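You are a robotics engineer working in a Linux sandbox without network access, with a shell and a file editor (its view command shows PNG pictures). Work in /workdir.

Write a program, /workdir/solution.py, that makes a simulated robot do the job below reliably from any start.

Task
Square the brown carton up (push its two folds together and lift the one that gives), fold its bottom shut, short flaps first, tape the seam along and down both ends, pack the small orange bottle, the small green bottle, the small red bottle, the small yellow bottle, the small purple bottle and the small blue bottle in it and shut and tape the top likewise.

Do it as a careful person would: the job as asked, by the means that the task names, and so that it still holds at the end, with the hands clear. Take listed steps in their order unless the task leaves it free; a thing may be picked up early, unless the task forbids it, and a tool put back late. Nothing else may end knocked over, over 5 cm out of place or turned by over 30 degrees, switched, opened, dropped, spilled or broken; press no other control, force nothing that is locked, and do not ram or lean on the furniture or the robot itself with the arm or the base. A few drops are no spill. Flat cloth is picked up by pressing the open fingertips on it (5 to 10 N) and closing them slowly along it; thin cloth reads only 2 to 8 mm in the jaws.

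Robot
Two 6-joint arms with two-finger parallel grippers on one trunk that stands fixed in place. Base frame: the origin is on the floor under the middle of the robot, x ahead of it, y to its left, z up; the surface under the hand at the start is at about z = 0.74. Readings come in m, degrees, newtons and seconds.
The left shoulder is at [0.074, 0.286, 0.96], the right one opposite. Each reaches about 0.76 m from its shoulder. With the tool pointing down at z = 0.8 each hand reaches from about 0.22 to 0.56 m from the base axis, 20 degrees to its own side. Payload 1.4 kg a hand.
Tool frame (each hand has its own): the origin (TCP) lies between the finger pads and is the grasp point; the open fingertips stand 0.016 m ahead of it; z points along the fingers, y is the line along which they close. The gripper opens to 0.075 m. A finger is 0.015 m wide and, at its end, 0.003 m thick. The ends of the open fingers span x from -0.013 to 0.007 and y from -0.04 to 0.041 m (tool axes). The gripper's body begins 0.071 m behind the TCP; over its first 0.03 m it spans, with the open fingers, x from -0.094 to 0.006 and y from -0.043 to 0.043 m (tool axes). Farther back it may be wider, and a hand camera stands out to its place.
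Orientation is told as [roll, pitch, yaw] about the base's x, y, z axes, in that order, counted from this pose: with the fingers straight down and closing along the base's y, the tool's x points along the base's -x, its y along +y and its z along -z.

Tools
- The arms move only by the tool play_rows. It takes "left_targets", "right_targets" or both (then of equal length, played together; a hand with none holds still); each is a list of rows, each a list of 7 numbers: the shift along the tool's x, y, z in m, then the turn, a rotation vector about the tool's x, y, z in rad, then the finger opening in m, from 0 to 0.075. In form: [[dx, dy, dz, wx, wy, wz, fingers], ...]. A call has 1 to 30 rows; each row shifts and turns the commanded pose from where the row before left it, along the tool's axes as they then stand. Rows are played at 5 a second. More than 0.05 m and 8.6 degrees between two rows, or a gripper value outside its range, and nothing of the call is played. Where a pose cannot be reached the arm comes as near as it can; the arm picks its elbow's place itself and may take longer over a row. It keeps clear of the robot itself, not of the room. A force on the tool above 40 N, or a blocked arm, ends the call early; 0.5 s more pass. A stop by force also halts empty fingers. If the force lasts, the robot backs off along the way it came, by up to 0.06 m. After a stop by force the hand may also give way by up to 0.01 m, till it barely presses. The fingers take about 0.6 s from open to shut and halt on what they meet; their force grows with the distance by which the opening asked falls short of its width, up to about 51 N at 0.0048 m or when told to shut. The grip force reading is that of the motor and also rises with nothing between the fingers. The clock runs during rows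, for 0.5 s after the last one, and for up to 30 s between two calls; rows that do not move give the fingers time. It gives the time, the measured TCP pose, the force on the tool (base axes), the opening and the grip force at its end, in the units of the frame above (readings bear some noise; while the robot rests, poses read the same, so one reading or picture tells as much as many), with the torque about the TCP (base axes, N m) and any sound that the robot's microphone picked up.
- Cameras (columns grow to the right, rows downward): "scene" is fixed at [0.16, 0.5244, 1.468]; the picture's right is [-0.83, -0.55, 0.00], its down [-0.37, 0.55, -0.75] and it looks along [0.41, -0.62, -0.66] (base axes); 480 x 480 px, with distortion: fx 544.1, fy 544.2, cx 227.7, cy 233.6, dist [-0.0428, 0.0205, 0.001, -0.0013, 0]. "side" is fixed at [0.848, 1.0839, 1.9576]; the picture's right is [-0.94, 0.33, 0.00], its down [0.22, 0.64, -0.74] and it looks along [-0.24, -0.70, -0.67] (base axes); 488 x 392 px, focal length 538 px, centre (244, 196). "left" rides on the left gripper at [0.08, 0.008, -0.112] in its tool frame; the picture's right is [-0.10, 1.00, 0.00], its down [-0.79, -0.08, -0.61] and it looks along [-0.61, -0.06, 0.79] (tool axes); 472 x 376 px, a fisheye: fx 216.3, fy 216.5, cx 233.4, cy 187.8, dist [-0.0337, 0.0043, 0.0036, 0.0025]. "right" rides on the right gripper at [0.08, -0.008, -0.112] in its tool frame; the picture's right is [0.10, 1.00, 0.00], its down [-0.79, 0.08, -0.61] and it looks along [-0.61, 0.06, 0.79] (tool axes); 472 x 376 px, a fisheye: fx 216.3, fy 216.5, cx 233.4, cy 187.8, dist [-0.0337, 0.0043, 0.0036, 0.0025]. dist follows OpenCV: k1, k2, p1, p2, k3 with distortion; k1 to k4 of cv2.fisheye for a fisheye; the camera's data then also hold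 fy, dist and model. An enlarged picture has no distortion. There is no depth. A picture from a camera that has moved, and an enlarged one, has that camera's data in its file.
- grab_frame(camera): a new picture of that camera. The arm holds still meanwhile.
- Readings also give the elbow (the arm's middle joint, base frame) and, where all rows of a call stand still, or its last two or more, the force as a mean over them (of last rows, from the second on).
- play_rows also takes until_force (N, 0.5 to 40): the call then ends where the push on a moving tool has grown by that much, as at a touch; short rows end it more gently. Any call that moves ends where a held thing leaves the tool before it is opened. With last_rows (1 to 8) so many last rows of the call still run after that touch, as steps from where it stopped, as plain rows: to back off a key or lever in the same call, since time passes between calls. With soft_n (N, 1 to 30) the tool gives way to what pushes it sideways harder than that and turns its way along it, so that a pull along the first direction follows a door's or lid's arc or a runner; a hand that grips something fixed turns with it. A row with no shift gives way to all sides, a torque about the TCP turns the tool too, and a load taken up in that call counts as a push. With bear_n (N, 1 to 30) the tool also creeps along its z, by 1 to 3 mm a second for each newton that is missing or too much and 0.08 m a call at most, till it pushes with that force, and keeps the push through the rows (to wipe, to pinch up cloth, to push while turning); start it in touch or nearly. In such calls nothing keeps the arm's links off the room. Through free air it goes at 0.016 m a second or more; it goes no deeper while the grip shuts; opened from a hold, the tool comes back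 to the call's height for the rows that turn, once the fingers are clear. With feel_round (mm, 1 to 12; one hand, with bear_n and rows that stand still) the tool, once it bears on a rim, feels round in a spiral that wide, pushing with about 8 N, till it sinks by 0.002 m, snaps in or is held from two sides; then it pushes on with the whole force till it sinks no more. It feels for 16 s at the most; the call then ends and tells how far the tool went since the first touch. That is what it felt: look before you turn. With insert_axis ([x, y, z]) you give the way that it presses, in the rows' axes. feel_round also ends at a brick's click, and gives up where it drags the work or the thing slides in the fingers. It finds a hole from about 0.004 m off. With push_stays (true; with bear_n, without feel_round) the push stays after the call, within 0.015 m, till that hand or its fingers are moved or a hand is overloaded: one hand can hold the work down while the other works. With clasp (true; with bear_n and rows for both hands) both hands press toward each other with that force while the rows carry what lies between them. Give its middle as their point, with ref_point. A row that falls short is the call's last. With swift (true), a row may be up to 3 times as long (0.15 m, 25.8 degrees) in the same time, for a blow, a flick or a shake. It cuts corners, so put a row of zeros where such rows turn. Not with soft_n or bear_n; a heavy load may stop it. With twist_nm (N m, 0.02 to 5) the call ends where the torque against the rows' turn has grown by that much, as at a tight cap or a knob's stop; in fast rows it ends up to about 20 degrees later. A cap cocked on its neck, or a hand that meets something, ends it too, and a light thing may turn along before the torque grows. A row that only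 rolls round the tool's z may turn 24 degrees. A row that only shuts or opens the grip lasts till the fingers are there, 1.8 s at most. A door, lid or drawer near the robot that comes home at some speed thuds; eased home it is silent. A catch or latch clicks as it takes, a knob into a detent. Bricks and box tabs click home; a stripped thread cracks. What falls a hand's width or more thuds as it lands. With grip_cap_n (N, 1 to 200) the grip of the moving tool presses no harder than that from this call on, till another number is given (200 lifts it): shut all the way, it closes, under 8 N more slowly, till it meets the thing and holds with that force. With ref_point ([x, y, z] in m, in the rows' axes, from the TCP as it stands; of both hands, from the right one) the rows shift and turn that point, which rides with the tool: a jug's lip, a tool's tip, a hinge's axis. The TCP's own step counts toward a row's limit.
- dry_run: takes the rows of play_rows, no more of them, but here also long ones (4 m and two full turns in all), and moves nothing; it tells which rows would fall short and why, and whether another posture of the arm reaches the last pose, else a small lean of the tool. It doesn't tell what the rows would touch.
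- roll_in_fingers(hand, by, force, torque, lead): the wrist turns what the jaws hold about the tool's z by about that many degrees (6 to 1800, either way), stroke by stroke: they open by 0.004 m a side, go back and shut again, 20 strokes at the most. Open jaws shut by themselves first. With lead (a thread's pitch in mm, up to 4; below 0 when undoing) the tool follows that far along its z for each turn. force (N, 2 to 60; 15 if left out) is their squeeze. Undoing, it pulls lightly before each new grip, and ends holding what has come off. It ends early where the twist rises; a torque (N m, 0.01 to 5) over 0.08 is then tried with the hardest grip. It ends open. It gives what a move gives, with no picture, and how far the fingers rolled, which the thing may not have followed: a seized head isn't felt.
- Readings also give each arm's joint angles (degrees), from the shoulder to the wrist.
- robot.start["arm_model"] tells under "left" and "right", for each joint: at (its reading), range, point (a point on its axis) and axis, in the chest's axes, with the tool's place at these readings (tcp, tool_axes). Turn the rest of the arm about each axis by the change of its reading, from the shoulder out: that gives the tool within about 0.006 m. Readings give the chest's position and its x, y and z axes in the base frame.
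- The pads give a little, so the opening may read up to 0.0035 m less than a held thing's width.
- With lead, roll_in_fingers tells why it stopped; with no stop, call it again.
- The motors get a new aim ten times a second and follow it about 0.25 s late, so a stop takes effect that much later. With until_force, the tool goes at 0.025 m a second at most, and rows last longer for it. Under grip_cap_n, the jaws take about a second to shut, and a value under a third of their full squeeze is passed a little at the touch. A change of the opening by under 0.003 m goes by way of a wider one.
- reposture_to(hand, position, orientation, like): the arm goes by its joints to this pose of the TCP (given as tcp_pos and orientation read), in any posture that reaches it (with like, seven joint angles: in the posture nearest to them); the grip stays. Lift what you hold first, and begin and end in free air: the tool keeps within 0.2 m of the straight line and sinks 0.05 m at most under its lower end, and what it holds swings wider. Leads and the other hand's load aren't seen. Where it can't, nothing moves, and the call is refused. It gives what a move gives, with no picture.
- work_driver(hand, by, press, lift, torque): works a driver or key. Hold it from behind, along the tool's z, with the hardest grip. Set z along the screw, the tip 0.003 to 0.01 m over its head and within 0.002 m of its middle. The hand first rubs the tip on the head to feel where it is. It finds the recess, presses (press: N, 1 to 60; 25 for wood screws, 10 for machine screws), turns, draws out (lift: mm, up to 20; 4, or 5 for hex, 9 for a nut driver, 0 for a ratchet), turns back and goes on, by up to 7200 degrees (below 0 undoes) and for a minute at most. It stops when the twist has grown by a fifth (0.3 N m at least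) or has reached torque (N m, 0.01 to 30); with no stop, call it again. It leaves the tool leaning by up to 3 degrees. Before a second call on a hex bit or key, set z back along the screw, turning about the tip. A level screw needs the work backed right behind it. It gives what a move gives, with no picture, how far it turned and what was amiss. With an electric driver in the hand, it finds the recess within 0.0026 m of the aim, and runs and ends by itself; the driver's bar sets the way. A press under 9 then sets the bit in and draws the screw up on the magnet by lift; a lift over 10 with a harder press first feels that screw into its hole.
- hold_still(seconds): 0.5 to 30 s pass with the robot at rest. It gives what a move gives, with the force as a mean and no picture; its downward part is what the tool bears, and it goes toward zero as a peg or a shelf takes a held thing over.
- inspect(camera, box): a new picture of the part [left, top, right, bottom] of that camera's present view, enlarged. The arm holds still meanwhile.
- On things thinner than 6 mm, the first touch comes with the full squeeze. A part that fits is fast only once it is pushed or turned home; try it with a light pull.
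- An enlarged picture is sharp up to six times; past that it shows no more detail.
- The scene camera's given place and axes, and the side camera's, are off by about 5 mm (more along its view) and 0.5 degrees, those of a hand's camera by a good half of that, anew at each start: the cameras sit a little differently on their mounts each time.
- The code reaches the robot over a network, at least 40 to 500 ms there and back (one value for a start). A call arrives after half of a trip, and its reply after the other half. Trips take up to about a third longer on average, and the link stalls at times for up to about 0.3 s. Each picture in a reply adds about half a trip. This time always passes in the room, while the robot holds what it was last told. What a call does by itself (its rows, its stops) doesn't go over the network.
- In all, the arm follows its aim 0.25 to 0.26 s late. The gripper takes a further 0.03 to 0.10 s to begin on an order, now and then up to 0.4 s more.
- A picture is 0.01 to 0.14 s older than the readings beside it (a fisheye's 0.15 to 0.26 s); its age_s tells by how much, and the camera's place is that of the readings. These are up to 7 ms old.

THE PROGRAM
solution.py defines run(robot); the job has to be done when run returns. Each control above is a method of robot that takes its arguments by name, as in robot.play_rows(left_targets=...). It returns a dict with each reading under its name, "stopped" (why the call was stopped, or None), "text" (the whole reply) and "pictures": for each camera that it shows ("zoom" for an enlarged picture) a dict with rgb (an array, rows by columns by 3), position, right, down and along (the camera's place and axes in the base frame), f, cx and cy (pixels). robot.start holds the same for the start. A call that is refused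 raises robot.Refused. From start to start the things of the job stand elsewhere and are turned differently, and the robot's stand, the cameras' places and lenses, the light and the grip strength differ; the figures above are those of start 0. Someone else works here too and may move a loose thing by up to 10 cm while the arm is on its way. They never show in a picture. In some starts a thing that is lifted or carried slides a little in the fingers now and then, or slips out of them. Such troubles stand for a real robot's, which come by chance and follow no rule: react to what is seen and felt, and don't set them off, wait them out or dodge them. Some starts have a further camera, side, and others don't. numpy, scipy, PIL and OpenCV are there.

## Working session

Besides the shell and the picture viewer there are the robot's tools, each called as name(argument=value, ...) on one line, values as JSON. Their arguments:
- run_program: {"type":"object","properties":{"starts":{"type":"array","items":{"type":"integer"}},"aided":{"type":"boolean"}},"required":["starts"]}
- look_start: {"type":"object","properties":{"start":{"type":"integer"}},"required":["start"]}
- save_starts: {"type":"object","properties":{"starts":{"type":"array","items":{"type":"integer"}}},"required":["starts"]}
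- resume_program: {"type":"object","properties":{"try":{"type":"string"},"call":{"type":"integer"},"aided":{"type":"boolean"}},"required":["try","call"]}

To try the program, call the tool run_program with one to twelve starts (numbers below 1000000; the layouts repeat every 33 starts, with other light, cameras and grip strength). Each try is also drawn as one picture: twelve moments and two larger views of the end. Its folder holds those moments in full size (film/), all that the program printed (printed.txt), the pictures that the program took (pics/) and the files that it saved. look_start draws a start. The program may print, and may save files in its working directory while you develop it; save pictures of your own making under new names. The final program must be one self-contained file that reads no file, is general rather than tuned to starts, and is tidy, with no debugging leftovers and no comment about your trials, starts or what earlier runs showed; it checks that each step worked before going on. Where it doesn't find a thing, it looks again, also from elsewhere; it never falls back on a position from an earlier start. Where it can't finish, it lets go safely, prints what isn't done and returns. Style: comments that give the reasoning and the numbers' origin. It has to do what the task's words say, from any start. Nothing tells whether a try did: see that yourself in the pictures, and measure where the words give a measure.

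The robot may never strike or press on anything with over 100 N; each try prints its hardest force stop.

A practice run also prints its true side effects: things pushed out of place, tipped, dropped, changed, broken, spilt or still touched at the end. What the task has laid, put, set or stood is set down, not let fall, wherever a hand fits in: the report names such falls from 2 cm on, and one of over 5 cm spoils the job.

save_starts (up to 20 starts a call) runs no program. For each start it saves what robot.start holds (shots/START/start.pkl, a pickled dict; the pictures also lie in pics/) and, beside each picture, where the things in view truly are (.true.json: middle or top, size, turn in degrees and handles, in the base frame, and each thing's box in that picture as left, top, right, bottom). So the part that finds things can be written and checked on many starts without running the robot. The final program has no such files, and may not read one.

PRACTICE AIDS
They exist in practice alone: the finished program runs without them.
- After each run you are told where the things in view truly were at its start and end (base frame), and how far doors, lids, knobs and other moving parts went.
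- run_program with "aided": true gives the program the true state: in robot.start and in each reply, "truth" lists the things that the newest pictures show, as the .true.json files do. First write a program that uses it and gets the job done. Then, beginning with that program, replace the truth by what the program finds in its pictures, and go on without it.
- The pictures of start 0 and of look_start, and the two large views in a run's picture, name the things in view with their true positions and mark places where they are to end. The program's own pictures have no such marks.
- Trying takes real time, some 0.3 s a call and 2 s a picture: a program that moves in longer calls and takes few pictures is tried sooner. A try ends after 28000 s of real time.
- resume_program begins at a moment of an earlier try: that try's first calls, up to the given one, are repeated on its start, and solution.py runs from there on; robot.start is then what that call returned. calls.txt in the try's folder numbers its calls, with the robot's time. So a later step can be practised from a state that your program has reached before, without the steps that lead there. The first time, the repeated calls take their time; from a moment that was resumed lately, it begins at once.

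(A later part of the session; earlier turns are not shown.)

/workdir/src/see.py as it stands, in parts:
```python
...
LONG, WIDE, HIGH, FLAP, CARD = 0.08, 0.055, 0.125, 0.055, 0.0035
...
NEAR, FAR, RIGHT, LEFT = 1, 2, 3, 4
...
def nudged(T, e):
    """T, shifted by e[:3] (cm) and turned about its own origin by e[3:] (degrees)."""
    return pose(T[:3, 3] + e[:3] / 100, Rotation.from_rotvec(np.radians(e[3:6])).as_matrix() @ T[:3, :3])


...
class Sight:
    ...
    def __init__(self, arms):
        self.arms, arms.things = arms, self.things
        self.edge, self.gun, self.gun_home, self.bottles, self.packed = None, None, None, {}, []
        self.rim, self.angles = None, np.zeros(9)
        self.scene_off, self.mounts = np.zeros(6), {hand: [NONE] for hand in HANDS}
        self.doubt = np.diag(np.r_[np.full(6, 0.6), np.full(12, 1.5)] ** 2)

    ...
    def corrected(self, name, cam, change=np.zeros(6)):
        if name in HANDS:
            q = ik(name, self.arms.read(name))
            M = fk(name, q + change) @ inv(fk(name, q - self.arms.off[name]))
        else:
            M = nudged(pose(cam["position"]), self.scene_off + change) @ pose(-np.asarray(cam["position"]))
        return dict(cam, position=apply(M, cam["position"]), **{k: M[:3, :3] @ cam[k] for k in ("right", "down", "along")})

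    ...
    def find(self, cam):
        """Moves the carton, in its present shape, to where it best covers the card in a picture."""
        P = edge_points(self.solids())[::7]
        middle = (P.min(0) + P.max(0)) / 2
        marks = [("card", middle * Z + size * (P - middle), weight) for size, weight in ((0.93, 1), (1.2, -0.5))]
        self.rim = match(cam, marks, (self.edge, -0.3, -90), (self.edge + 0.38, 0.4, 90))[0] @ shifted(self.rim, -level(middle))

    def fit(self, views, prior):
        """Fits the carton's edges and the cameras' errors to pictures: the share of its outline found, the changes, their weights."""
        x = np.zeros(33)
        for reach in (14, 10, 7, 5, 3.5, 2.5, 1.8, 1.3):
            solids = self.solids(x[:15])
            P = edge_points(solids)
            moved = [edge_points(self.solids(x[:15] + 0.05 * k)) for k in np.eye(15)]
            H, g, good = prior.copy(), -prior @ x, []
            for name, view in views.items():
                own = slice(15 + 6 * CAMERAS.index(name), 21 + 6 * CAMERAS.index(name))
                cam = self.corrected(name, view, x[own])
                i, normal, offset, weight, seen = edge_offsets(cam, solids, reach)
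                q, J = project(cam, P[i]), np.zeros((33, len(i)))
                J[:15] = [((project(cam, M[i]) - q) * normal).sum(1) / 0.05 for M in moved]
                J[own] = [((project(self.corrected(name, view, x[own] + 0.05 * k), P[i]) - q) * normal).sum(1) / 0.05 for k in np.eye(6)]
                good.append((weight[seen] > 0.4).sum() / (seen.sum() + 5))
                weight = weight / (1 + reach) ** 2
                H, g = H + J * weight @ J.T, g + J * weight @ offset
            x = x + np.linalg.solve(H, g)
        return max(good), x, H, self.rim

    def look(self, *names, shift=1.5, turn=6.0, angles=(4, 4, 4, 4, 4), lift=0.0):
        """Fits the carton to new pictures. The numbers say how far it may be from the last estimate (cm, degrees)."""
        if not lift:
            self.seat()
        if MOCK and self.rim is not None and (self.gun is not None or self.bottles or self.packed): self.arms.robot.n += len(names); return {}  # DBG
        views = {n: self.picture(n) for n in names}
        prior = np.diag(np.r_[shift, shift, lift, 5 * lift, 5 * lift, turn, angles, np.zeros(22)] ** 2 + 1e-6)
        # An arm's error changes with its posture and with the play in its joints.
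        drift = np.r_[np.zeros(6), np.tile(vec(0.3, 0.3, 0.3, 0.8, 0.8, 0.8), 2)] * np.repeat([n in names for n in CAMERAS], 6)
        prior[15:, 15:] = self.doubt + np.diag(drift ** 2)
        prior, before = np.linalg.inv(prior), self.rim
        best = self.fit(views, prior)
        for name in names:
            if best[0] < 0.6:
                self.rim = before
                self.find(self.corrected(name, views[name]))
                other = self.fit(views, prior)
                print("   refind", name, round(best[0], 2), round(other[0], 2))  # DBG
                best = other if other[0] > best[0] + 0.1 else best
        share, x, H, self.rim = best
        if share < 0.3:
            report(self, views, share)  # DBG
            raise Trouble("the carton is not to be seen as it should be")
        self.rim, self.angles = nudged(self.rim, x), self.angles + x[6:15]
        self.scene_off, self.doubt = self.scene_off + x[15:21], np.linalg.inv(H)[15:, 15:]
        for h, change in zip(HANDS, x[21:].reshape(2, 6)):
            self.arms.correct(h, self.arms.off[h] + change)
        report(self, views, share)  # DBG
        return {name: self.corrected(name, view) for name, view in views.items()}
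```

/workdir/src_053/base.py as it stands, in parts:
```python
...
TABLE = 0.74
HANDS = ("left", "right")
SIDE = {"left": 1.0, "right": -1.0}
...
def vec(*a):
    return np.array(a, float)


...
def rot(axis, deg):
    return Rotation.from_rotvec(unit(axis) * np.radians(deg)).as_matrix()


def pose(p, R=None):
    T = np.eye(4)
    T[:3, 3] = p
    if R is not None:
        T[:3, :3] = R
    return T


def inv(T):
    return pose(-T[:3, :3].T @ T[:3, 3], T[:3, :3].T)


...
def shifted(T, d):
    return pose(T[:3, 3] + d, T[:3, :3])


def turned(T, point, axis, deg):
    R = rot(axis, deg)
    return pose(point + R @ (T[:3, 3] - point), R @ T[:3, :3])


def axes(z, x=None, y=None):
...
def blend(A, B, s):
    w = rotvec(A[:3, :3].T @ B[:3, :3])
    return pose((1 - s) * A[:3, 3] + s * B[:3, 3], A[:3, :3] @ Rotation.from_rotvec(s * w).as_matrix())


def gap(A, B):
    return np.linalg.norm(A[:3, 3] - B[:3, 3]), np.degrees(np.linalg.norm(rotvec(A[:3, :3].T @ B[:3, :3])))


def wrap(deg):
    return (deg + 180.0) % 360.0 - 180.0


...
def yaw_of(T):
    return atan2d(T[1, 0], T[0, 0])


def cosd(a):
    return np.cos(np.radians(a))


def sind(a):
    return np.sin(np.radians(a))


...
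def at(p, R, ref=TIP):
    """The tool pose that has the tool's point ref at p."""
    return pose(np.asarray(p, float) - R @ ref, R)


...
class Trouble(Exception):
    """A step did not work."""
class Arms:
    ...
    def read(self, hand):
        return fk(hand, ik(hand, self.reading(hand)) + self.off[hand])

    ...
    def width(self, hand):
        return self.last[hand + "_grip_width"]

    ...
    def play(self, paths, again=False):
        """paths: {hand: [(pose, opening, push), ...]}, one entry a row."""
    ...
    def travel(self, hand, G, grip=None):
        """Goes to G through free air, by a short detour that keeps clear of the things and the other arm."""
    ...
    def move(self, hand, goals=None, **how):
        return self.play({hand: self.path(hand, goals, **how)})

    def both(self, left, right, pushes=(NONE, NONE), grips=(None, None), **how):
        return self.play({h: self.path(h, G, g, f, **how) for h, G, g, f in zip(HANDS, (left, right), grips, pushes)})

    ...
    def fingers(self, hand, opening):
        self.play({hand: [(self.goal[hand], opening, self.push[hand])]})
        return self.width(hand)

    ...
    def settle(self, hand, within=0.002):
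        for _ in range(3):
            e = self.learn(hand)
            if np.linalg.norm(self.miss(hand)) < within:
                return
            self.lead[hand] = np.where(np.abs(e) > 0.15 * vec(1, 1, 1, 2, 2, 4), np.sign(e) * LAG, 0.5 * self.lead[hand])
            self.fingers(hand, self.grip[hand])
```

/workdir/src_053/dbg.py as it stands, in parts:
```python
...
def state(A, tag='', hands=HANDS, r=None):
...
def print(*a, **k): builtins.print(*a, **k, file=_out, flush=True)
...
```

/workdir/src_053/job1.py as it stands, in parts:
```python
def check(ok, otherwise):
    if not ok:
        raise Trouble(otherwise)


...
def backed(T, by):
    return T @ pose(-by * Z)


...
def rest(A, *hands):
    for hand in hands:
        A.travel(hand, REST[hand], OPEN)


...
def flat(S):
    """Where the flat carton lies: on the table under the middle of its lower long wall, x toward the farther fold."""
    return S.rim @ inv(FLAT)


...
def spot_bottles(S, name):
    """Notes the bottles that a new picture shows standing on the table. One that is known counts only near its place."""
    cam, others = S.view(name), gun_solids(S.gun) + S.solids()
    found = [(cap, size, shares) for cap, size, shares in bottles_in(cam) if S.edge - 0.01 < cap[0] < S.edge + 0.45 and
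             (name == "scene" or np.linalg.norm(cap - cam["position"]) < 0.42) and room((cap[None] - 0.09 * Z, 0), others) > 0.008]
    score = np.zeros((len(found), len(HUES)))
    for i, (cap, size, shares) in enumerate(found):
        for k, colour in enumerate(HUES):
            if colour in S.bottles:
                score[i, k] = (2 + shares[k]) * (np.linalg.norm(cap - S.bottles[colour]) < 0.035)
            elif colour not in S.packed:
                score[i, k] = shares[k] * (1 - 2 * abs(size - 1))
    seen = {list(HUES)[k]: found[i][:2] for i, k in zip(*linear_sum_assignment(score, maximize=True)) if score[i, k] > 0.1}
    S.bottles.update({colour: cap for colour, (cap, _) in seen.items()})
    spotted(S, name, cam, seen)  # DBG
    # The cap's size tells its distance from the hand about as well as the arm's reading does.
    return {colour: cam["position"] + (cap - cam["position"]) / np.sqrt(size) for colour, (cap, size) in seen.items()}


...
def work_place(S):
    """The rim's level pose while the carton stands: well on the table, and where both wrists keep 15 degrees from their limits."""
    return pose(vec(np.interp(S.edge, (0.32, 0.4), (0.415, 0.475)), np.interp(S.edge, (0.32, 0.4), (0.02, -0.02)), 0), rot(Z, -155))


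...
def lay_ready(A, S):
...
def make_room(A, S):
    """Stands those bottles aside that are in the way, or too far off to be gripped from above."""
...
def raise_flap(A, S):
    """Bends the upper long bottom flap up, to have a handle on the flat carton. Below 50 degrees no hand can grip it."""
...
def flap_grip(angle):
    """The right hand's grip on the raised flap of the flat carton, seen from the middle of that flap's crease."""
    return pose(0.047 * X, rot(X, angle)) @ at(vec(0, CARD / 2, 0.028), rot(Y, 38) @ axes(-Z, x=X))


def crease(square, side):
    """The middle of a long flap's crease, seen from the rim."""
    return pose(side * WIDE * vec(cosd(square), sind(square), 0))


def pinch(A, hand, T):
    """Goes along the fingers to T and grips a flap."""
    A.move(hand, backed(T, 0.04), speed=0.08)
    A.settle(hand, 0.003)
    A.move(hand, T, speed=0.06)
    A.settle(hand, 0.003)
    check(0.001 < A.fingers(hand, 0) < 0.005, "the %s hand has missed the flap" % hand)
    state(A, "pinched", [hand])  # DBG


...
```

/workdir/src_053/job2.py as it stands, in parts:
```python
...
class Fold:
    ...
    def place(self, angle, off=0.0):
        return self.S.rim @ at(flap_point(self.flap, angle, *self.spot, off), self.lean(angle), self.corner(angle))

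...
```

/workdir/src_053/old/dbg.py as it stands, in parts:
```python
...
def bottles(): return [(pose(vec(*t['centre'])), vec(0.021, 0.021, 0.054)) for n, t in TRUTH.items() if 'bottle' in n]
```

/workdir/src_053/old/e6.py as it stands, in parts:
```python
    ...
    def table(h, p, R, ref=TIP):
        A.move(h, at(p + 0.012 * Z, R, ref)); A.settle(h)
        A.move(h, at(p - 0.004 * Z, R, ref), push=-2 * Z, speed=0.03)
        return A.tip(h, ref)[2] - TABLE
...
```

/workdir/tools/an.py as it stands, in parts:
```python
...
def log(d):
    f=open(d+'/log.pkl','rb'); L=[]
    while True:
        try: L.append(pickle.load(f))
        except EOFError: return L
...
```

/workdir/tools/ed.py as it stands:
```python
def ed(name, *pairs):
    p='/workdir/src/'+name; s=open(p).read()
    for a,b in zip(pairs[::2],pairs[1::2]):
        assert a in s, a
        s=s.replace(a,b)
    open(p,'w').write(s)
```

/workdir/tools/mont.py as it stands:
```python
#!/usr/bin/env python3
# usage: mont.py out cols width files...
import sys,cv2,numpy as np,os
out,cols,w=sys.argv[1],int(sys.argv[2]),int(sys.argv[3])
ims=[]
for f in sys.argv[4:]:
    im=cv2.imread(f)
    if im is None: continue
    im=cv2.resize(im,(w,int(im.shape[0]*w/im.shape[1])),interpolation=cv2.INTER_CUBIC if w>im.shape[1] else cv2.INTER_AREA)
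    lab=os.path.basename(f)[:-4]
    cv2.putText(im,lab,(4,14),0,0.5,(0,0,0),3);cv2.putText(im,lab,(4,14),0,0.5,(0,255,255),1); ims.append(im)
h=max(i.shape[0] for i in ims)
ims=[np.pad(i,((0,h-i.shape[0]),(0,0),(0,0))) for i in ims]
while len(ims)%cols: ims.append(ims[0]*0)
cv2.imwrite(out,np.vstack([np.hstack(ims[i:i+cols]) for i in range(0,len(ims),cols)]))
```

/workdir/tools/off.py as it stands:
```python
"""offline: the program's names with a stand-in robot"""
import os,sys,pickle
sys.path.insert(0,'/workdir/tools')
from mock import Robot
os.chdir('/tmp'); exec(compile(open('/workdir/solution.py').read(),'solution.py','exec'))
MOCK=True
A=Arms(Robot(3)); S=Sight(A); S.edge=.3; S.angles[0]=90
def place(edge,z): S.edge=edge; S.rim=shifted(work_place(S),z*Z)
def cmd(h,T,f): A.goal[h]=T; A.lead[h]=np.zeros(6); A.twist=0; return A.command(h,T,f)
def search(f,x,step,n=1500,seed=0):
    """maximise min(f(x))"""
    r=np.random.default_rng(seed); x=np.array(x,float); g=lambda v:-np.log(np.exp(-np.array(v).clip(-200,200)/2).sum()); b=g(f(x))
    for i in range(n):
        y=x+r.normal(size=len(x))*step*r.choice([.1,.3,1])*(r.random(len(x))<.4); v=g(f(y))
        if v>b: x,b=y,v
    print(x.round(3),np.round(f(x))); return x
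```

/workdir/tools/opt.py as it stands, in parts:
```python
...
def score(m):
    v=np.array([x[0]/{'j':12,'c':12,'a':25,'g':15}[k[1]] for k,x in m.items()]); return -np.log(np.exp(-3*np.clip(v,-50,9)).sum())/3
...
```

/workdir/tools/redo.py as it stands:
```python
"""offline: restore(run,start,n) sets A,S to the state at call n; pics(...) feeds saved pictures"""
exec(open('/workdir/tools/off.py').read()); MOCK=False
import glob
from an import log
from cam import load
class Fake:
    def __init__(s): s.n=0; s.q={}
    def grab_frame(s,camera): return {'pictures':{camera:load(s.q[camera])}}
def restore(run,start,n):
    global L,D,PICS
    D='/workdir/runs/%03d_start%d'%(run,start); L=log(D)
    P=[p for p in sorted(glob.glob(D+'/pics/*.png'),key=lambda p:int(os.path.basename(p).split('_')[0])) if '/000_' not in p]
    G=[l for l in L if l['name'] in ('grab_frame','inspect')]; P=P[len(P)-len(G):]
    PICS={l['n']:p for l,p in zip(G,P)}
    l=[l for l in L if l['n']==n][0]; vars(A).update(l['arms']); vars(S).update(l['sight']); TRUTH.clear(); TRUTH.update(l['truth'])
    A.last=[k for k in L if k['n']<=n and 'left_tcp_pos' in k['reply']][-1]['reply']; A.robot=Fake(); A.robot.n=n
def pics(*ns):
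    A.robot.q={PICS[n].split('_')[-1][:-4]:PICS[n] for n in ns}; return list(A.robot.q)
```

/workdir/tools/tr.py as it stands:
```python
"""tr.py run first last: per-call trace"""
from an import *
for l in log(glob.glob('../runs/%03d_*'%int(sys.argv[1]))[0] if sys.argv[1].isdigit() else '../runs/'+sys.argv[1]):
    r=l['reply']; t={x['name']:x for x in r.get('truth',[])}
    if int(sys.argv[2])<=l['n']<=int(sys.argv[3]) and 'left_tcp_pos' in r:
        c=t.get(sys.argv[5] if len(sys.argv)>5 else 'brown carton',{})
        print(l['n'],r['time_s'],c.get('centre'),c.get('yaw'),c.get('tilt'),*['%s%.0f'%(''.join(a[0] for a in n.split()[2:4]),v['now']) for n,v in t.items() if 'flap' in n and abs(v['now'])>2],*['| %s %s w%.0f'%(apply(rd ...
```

```bash
cd /workdir/tools
python3 - <<'E'
from ed import ed
import re
# ---- see.py: several guesses in a look
ed('see.py','''        self.rim, self.angles = None, np.zeros(9)
''','''        self.rim, self.angles, self.maybe = None, np.zeros(9), []
''','''            H, g, good = prior.copy(), -prior @ x, []''','''            H, g, counts = prior.copy(), -prior @ x, []''',
'''                good.append((weight[seen] > 0.4).sum() / (seen.sum() + 5))''','''                counts.append(((weight[seen] > 0.4).sum(), seen.sum() + 5))''',
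'''        return max(good), x, H, self.rim
''','''        found, expected = np.transpose(counts)
        return (found.sum() / expected.sum() + max(found / expected)) / 2, x, H, self.rim, self.angles
''','''        prior, before = np.linalg.inv(prior), self.rim
        best = self.fit(views, prior)
        for name in names:
            if best[0] < 0.6:
                self.rim = before
                self.find(self.corrected(name, views[name]))
                other = self.fit(views, prior)
                print("   refind", name, round(best[0], 2), round(other[0], 2))  # DBG
                best = other if other[0] > best[0] + 0.1 else best
        share, x, H, self.rim = best
''','''        prior, guesses, best = np.linalg.inv(prior), [(self.rim, self.angles)] + self.maybe, (-1,)
        # If little of its outline is where it should be, the carton is searched for all over the table.
        for name in (None, *names):
            for self.rim, self.angles in guesses if best[0] < 0.6 else ():
                if name:
                    self.find(self.corrected(name, views[name]))
                other = self.fit(views, prior)
                if best[0] > 0: print("   refind", name, round(best[0], 2), round(other[0], 2))  # DBG
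                best = other if other[0] > best[0] + (0.1 if name else 0.03) else best
        share, x, H, self.rim, self.angles = best
''','''        self.rim, self.angles = nudged(self.rim, x), self.angles + x[6:15]
''','''        self.rim, self.angles, self.maybe = nudged(self.rim, x), self.angles + x[6:15], []
''')
# ---- job1.py
ed('job1.py','''                score[i, k] = (2 + shares[k]) * (np.linalg.norm(cap - S.bottles[colour]) < 0.035)
''','''                way = np.linalg.norm(cap - S.bottles[colour])
                score[i, k] = 1 + shares[k] if way < 0.035 else shares[k] * (1 - 2 * abs(size - 1)) * (way < 0.13) - 0.5
''','''zip(*linear_sum_assignment(score, maximize=True))''','''zip(*linear_sum_assignment(score.clip(0), maximize=True))''',
'''One that is known counts only near its place."""''','''Away from its known place, a bottle's colour has to be plain."""''')
s=open('../src/job1.py').read()
a=s.index('def pinch'); b=s.index('STEPS = ')
s=s[:a]+'''def pinch(A, S, hand, grip, opening, **doubt):
    """Goes along the fingers to a flap and grips it. grip() gives the tool's pose from what is known of the carton."""
    for _ in range(4):
        guess = grip()
        A.travel(hand, backed(guess, 0.02 + opening), opening)
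        S.look("scene", hand, **doubt)
        if gap(grip(), guess)[0] < 0.03:
            A.move(hand, backed(grip(), 0.04), speed=0.08)
            A.settle(hand, 0.003)
            A.move(hand, grip(), speed=0.06)
            A.settle(hand, 0.003)
            if 0.001 < A.fingers(hand, 0) < 0.005:
                state(A, "pinched", [hand])  # DBG
                return
            A.fingers(hand, opening)
            A.move(hand, backed(grip(), 0.05), speed=0.08)
    raise Trouble("the %s hand has missed the flap" % hand)


def pinch_raised(A, S):
    pinch(A, S, "right", lambda: S.rim @ crease(S.angles[0], 1) @ flap_grip(S.angles[RIGHT]), 0.04, angles=(S.angles[0] / 15, 0, 0, 8, 0))


def pinch_other(A, S):
    """Between the short flaps a strip of the other long flap, 0.05 m wide, stands free even while the carton is flat."""
    grip = at(vec(0.047, -CARD / 2, 0.033), rot(Y, 36) @ axes(-Z, x=X))
    pinch(A, S, "left", lambda: S.rim @ crease(S.angles[0], -1) @ grip, 0.04, angles=(1, 0, 0, 5, 0), lift=0.8)


def stand_up(A, S):
    """Stands the flat carton up by its raised flap, bottom end up, and takes the opposite flap with the left hand."""
    rest(A, "left")
    pinch_raised(A, S)
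    start, lying, W, poses = flat(S) @ pose(WIDE * X), (S.rim, S.angles), work_place(S), [A.goal["right"]]
    for s in np.linspace(0, 1, 12):
        middle = start[:3, 3] + s * (W[:3, 3] + vec(0.025, 0.045, 0) - start[:3, 3])
        middle[2] = TABLE + 0.015 + (HIGH / 2 + FLAP) * sind(90 * s)
        S.rim = pose(middle, rot(Z, yaw_of(start) + s * wrap(-160 - yaw_of(start))) @ rot(X, 90 - 90 * s)) @ pose(HIGH / 2 * Z)
        poses.append(S.rim @ inv(lying[0]) @ poses[0])
    S.rim = shifted(S.rim, -0.01 * Z)
    try:
        A.move("right", poses, speed=0.1, spin=25)
        A.move("right", shifted(poses[-1], -0.01 * Z), speed=0.04)
        A.settle("right")
        state(A, "stood", ["right"])  # DBG
        pinch_other(A, S)
        check(A.width("right") > 0.001, "the flap has slipped from the right hand")
    except Trouble:
        # A flat carton does not stand by itself, so it is laid down again.
        A.fingers("left", 0.04)
        rest(A, "left")
        if A.width("right") > 0.001:
            A.move("right", poses[np.argmin([gap(T, A.goal["right"])[1] for T in poses])::-1], speed=0.08, spin=25)
        S.rim, S.angles = lying
        raise


def open_walls(A, S):
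    """Draws the long walls apart by the gripped flaps. Held 45 degrees past square for 20 s, the folds spring back to square."""
    rim, end, raised = S.rim, shifted(work_place(S), (TABLE + HIGH + FLAP + 0.005) * Z), S.angles[RIGHT]
    grips = {hand: inv(rim @ crease(S.angles[0], -SIDE[hand])) @ A.goal[hand] for hand in HANDS}

    def draw(squares, rims, force):
        S.rim, S.angles[0] = end, min(0.7 * squares.max(), 90)
        A.play({hand: [(K @ crease(a, -SIDE[hand]) @ grips[hand], 0, -SIDE[hand] * force * min(1, a / 15) * K[:3, :3] @ vec(-sind(a), cosd(a), 0))
                       for a, K in zip(squares, rims)] for hand in HANDS})
        state(A, "drawn")  # DBG

    for shares in np.linspace(0.015, 1, 36).reshape(3, -1):
        draw(np.interp(shares, (0, 1), (S.opened, 135)), [blend(rim, end, min(1.5 * s, 1)) for s in shares], 5)
    A.robot.hold_still(seconds=20)
    draw(np.linspace(130, 90, 10), [end] * 10, 0)
    A.both(*(shifted(A.goal[hand], -0.005 * Z) for hand in HANDS), (-Z, -Z), speed=0.03)
    A.fingers("left", 0.04)
    A.move("left", backed(A.goal["left"], 0.06))
    S.look("scene", "left")
    A.travel("left", shifted(A.goal["left"], 0.15 * Y))
    # The raised flap is bent back 15 degrees past straight.
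    hinge, T = S.rim @ crease(S.angles[0], 1), A.goal["right"]
    A.move("right", [turned(T, hinge[:3, 3], hinge[:3, 0], a) for a in np.linspace(0, 15 - raised, 10)], push=-3 * Z)
    state(A, "straight", ["right"])  # DBG
    S.angles[RIGHT] = -5
    A.move("right", turned(T, hinge[:3, 3], hinge[:3, 0], -raised))
    A.fingers("right", 0.05)
    A.move("right", backed(A.goal["right"], 0.06))


def square_up(A, S):
    if S.rim[2, 2] < 0.5:
        make_room(A, S)
        lay_ready(A, S)
        raise_flap(A, S)
        stand_up(A, S)
    else:
        pinch_raised(A, S)
        pinch_other(A, S)
    open_walls(A, S)
    S.look("scene", "right")
    state(A, "square", [])  # DBG
    check(abs(S.angles[0] - 90) < 10, "the carton has not stayed square")
'''
s=s.replace('''    rim, end, raised = S.rim, shifted(work_place(S), (TABLE + HIGH + FLAP + 0.005) * Z), S.angles[RIGHT]
    grips = {hand: inv(rim @ crease(S.angles[0], -SIDE''','''    rim, end, (first, raised) = S.rim, shifted(work_place(S), (TABLE + HIGH + FLAP + 0.005) * Z), S.angles[[0, RIGHT]]
    grips = {hand: inv(rim @ crease(first, -SIDE''').replace('S.opened','first')
open('../src/job1.py','w').write(s)
E
grep -n "SKIP\|jump" -A6 mock.py | head -50; ../tools/o 43 22 . 160 | tail -12; grep -l "left the tool" ../runs/*/out.txt ../runs/*/calls.txt
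```

```text
43:        if os.environ.get('SKIP'):
44:            def jump(A,S): S.rim,S.angles=shifted(g['work_place'](S),.92*Z),np.r_[90.,np.zeros(8)]; g['rest'](A,*HANDS)
45:            g['STEPS'][2:5]=[jump,lambda A,S:0,lambda A,S:0]
46-        g['run'](r); print(' '.join('%s(%d %d)'%(k[:5],*v) for k,v in r.m.items())); print('mock',n,'ok %.0f s %d calls, cpu %.0f'%(r.t,r.n,time.time()-t0))
gripped orange #77 | r e(8 4 4; 1 -2 0) F(.7 .4 -.5) w31.6 | C [.332 .123 .742] y-118 t0 W2
 spot orange [ .542 -.058 .84 ] [ .557 -.27 .74 ] .016
down #84 | r e(-4 1 6; 0 1 0) F(.8 -.1 10.6) w31.6 | C [.332 .123 .742] y-118 t0 W2
 spot#88 right o(13 2; 1.04) r(5 1; .99)
 spot#90 right
 spot#91 scene b(14 12; .98) g(16 12; .93) p(14 12; .98) y(14 11; .94) r(13 9; .95)
 spot#93 right p(13 -6; 1.07) b(9 0; 1.04) r(24 5; 1.05)
gripped blue #100 | r e(-3 -1 -1; 0 1 0) F(-.4 .3 .9) w31.6 | C [.332 .123 .742] y-118 t0 W2
 spot blue [.349 .26 .84 ] [ .422 -.24 .74 ] .011
!! 103 stopped in row 14 (right hand): the held thing left the tool; the commanded pose is now the measured one []
TROUBLE stopped in row 14 (right hand): the held thing left the tool; the commanded pose is now the measured one
end #103 | l e(-1 -3 -1; 0 -1 0) F(.5 .4 -.6) w75.0 | r e(-0 0 0; 0 0 0) F(.7 .9 .1) | C [.332 .123 .742] y-118 t0 W2
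../runs/043_start22/out.txt
../runs/043_start3/out.txt
```

```bash
cd /workdir; grep -n "spot blue" runs/043_start22/out.txt; grep -B3 -A1 "left the tool" runs/043_start3/out.txt | cut -c1-200 | head; cd tools; python3 tr.py 043_start22 99 104 r "small blue bottle"; python3 - <<'E'
from an import log
for l in log('/workdir/runs/043_start22'):
    if l['n']==103: print(l['reply']['text'][:300]); print([x for x in l['reply']['text'].split('\n') if 'heard' in x])
E
grep -c "def stand_up" ../src/job1.py
```

```text
12:   spot blue [ 0.415 -0.204  0.84 ] [ 0.422 -0.24   0.74 ] 0.019
34:   spot blue [0.349 0.26  0.84 ] [ 0.422 -0.24   0.74 ] 0.011
   limit right [28. 80.  3. 47. 90.  0.]
   limit right [28. 80.  3. 47. 90.  0.]
   limit right [28. 80.  3. 47. 90.  0.]
!! 63 stopped in row 1 (right hand): the held thing left the tool; the commanded pose is now the measured one []
TROUBLE stopped in row 1 (right hand): the held thing left the tool; the commanded pose is now the measured one
end #63 | l e(-2 0 -2; 1 -0 1) F(0.0 0.4 0.1) w75.1 | r e(-0 -0 -0; 0 0 0) F(-1.4 -0.9 1.0) w0.0 | C [0.443, 0.08, 0.742] y-65 t0 W2
99 164.6 [0.405, -0.244, 0.793] -55.0 0 | [ 0.411 -0.245  0.838] [-0.1, -0.7, -0.3] w65
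100 166.0 [0.405, -0.246, 0.794] -55.0 2 | [ 0.409 -0.245  0.837] [-0.4, 0.3, 0.9] w32
102 168.0 [0.406, -0.245, 0.816] -55.0 2 | [ 0.411 -0.245  0.861] [-0.3, 0.1, -2.1] w32
103 172.4 [0.421, -0.228, 0.793] -74.0 0 | [ 0.437 -0.226  0.871] [0.7, 0.9, 0.1] w0
time_s: 172.4
left_tcp_pos: [0.3292, 0.3269, 0.9638]
left_orientation: [-1.1, -25.5, 1.1]
left_ft_force: [0.5, 0.4, -0.6]
left_moment: [-0.03, 0.01, -0.01]
left_grip_width: 0.075
left_grip_force: 0.0
left_joint angles: [-7.1, -14.1, 0.0, 121.5, 47.3, 86.3, -5.4]
left_elbow: [0.0158, 0.295, 1.2161]
r
[]
1
```

```bash
cd /workdir/tools; cat > t.py <<'E'
exec(open('/workdir/tools/redo.py').read())
restore(53,0,500)
ns=[k for k,p in PICS.items() if 395<k<540 and 'right' in p]; print(ns)
os.system('cd /workdir; python3 tools/mont.py v/a.png 3 472 '+' '.join(PICS[n] for n in [ns[1],ns[4],ns[14],ns[-3],ns[-2],ns[-1]]))
E
python3 t.py
```

```text
[402, 406, 408, 420, 422, 427, 431, 433, 445, 447, 451, 455, 457, 469, 471, 478, 482, 484, 494, 496, 501, 505, 507, 516, 518, 522, 526, 528, 538]
```

View /workdir/v/a.png

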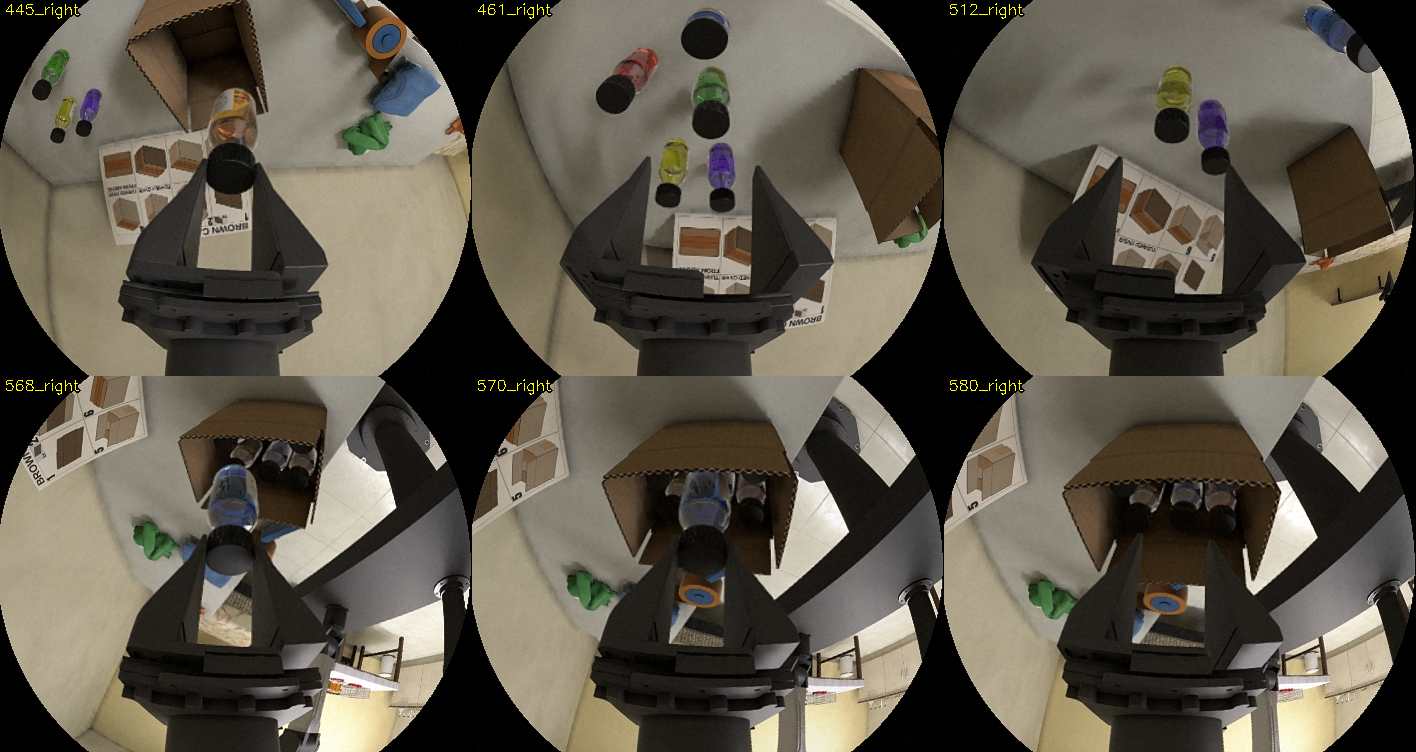

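```bash
cd /workdir; ls; wc -l src/*.py
```

```text
__pycache__
pics
runs
shots
solution.py
src
src_053
start0
tools
v
  469 src/base.py
  105 src/dbg.py
   13 src/devrun.py
   37 src/gun.py
  434 src/job1.py
  365 src/job2.py
  334 src/see.py
 1757 total
```

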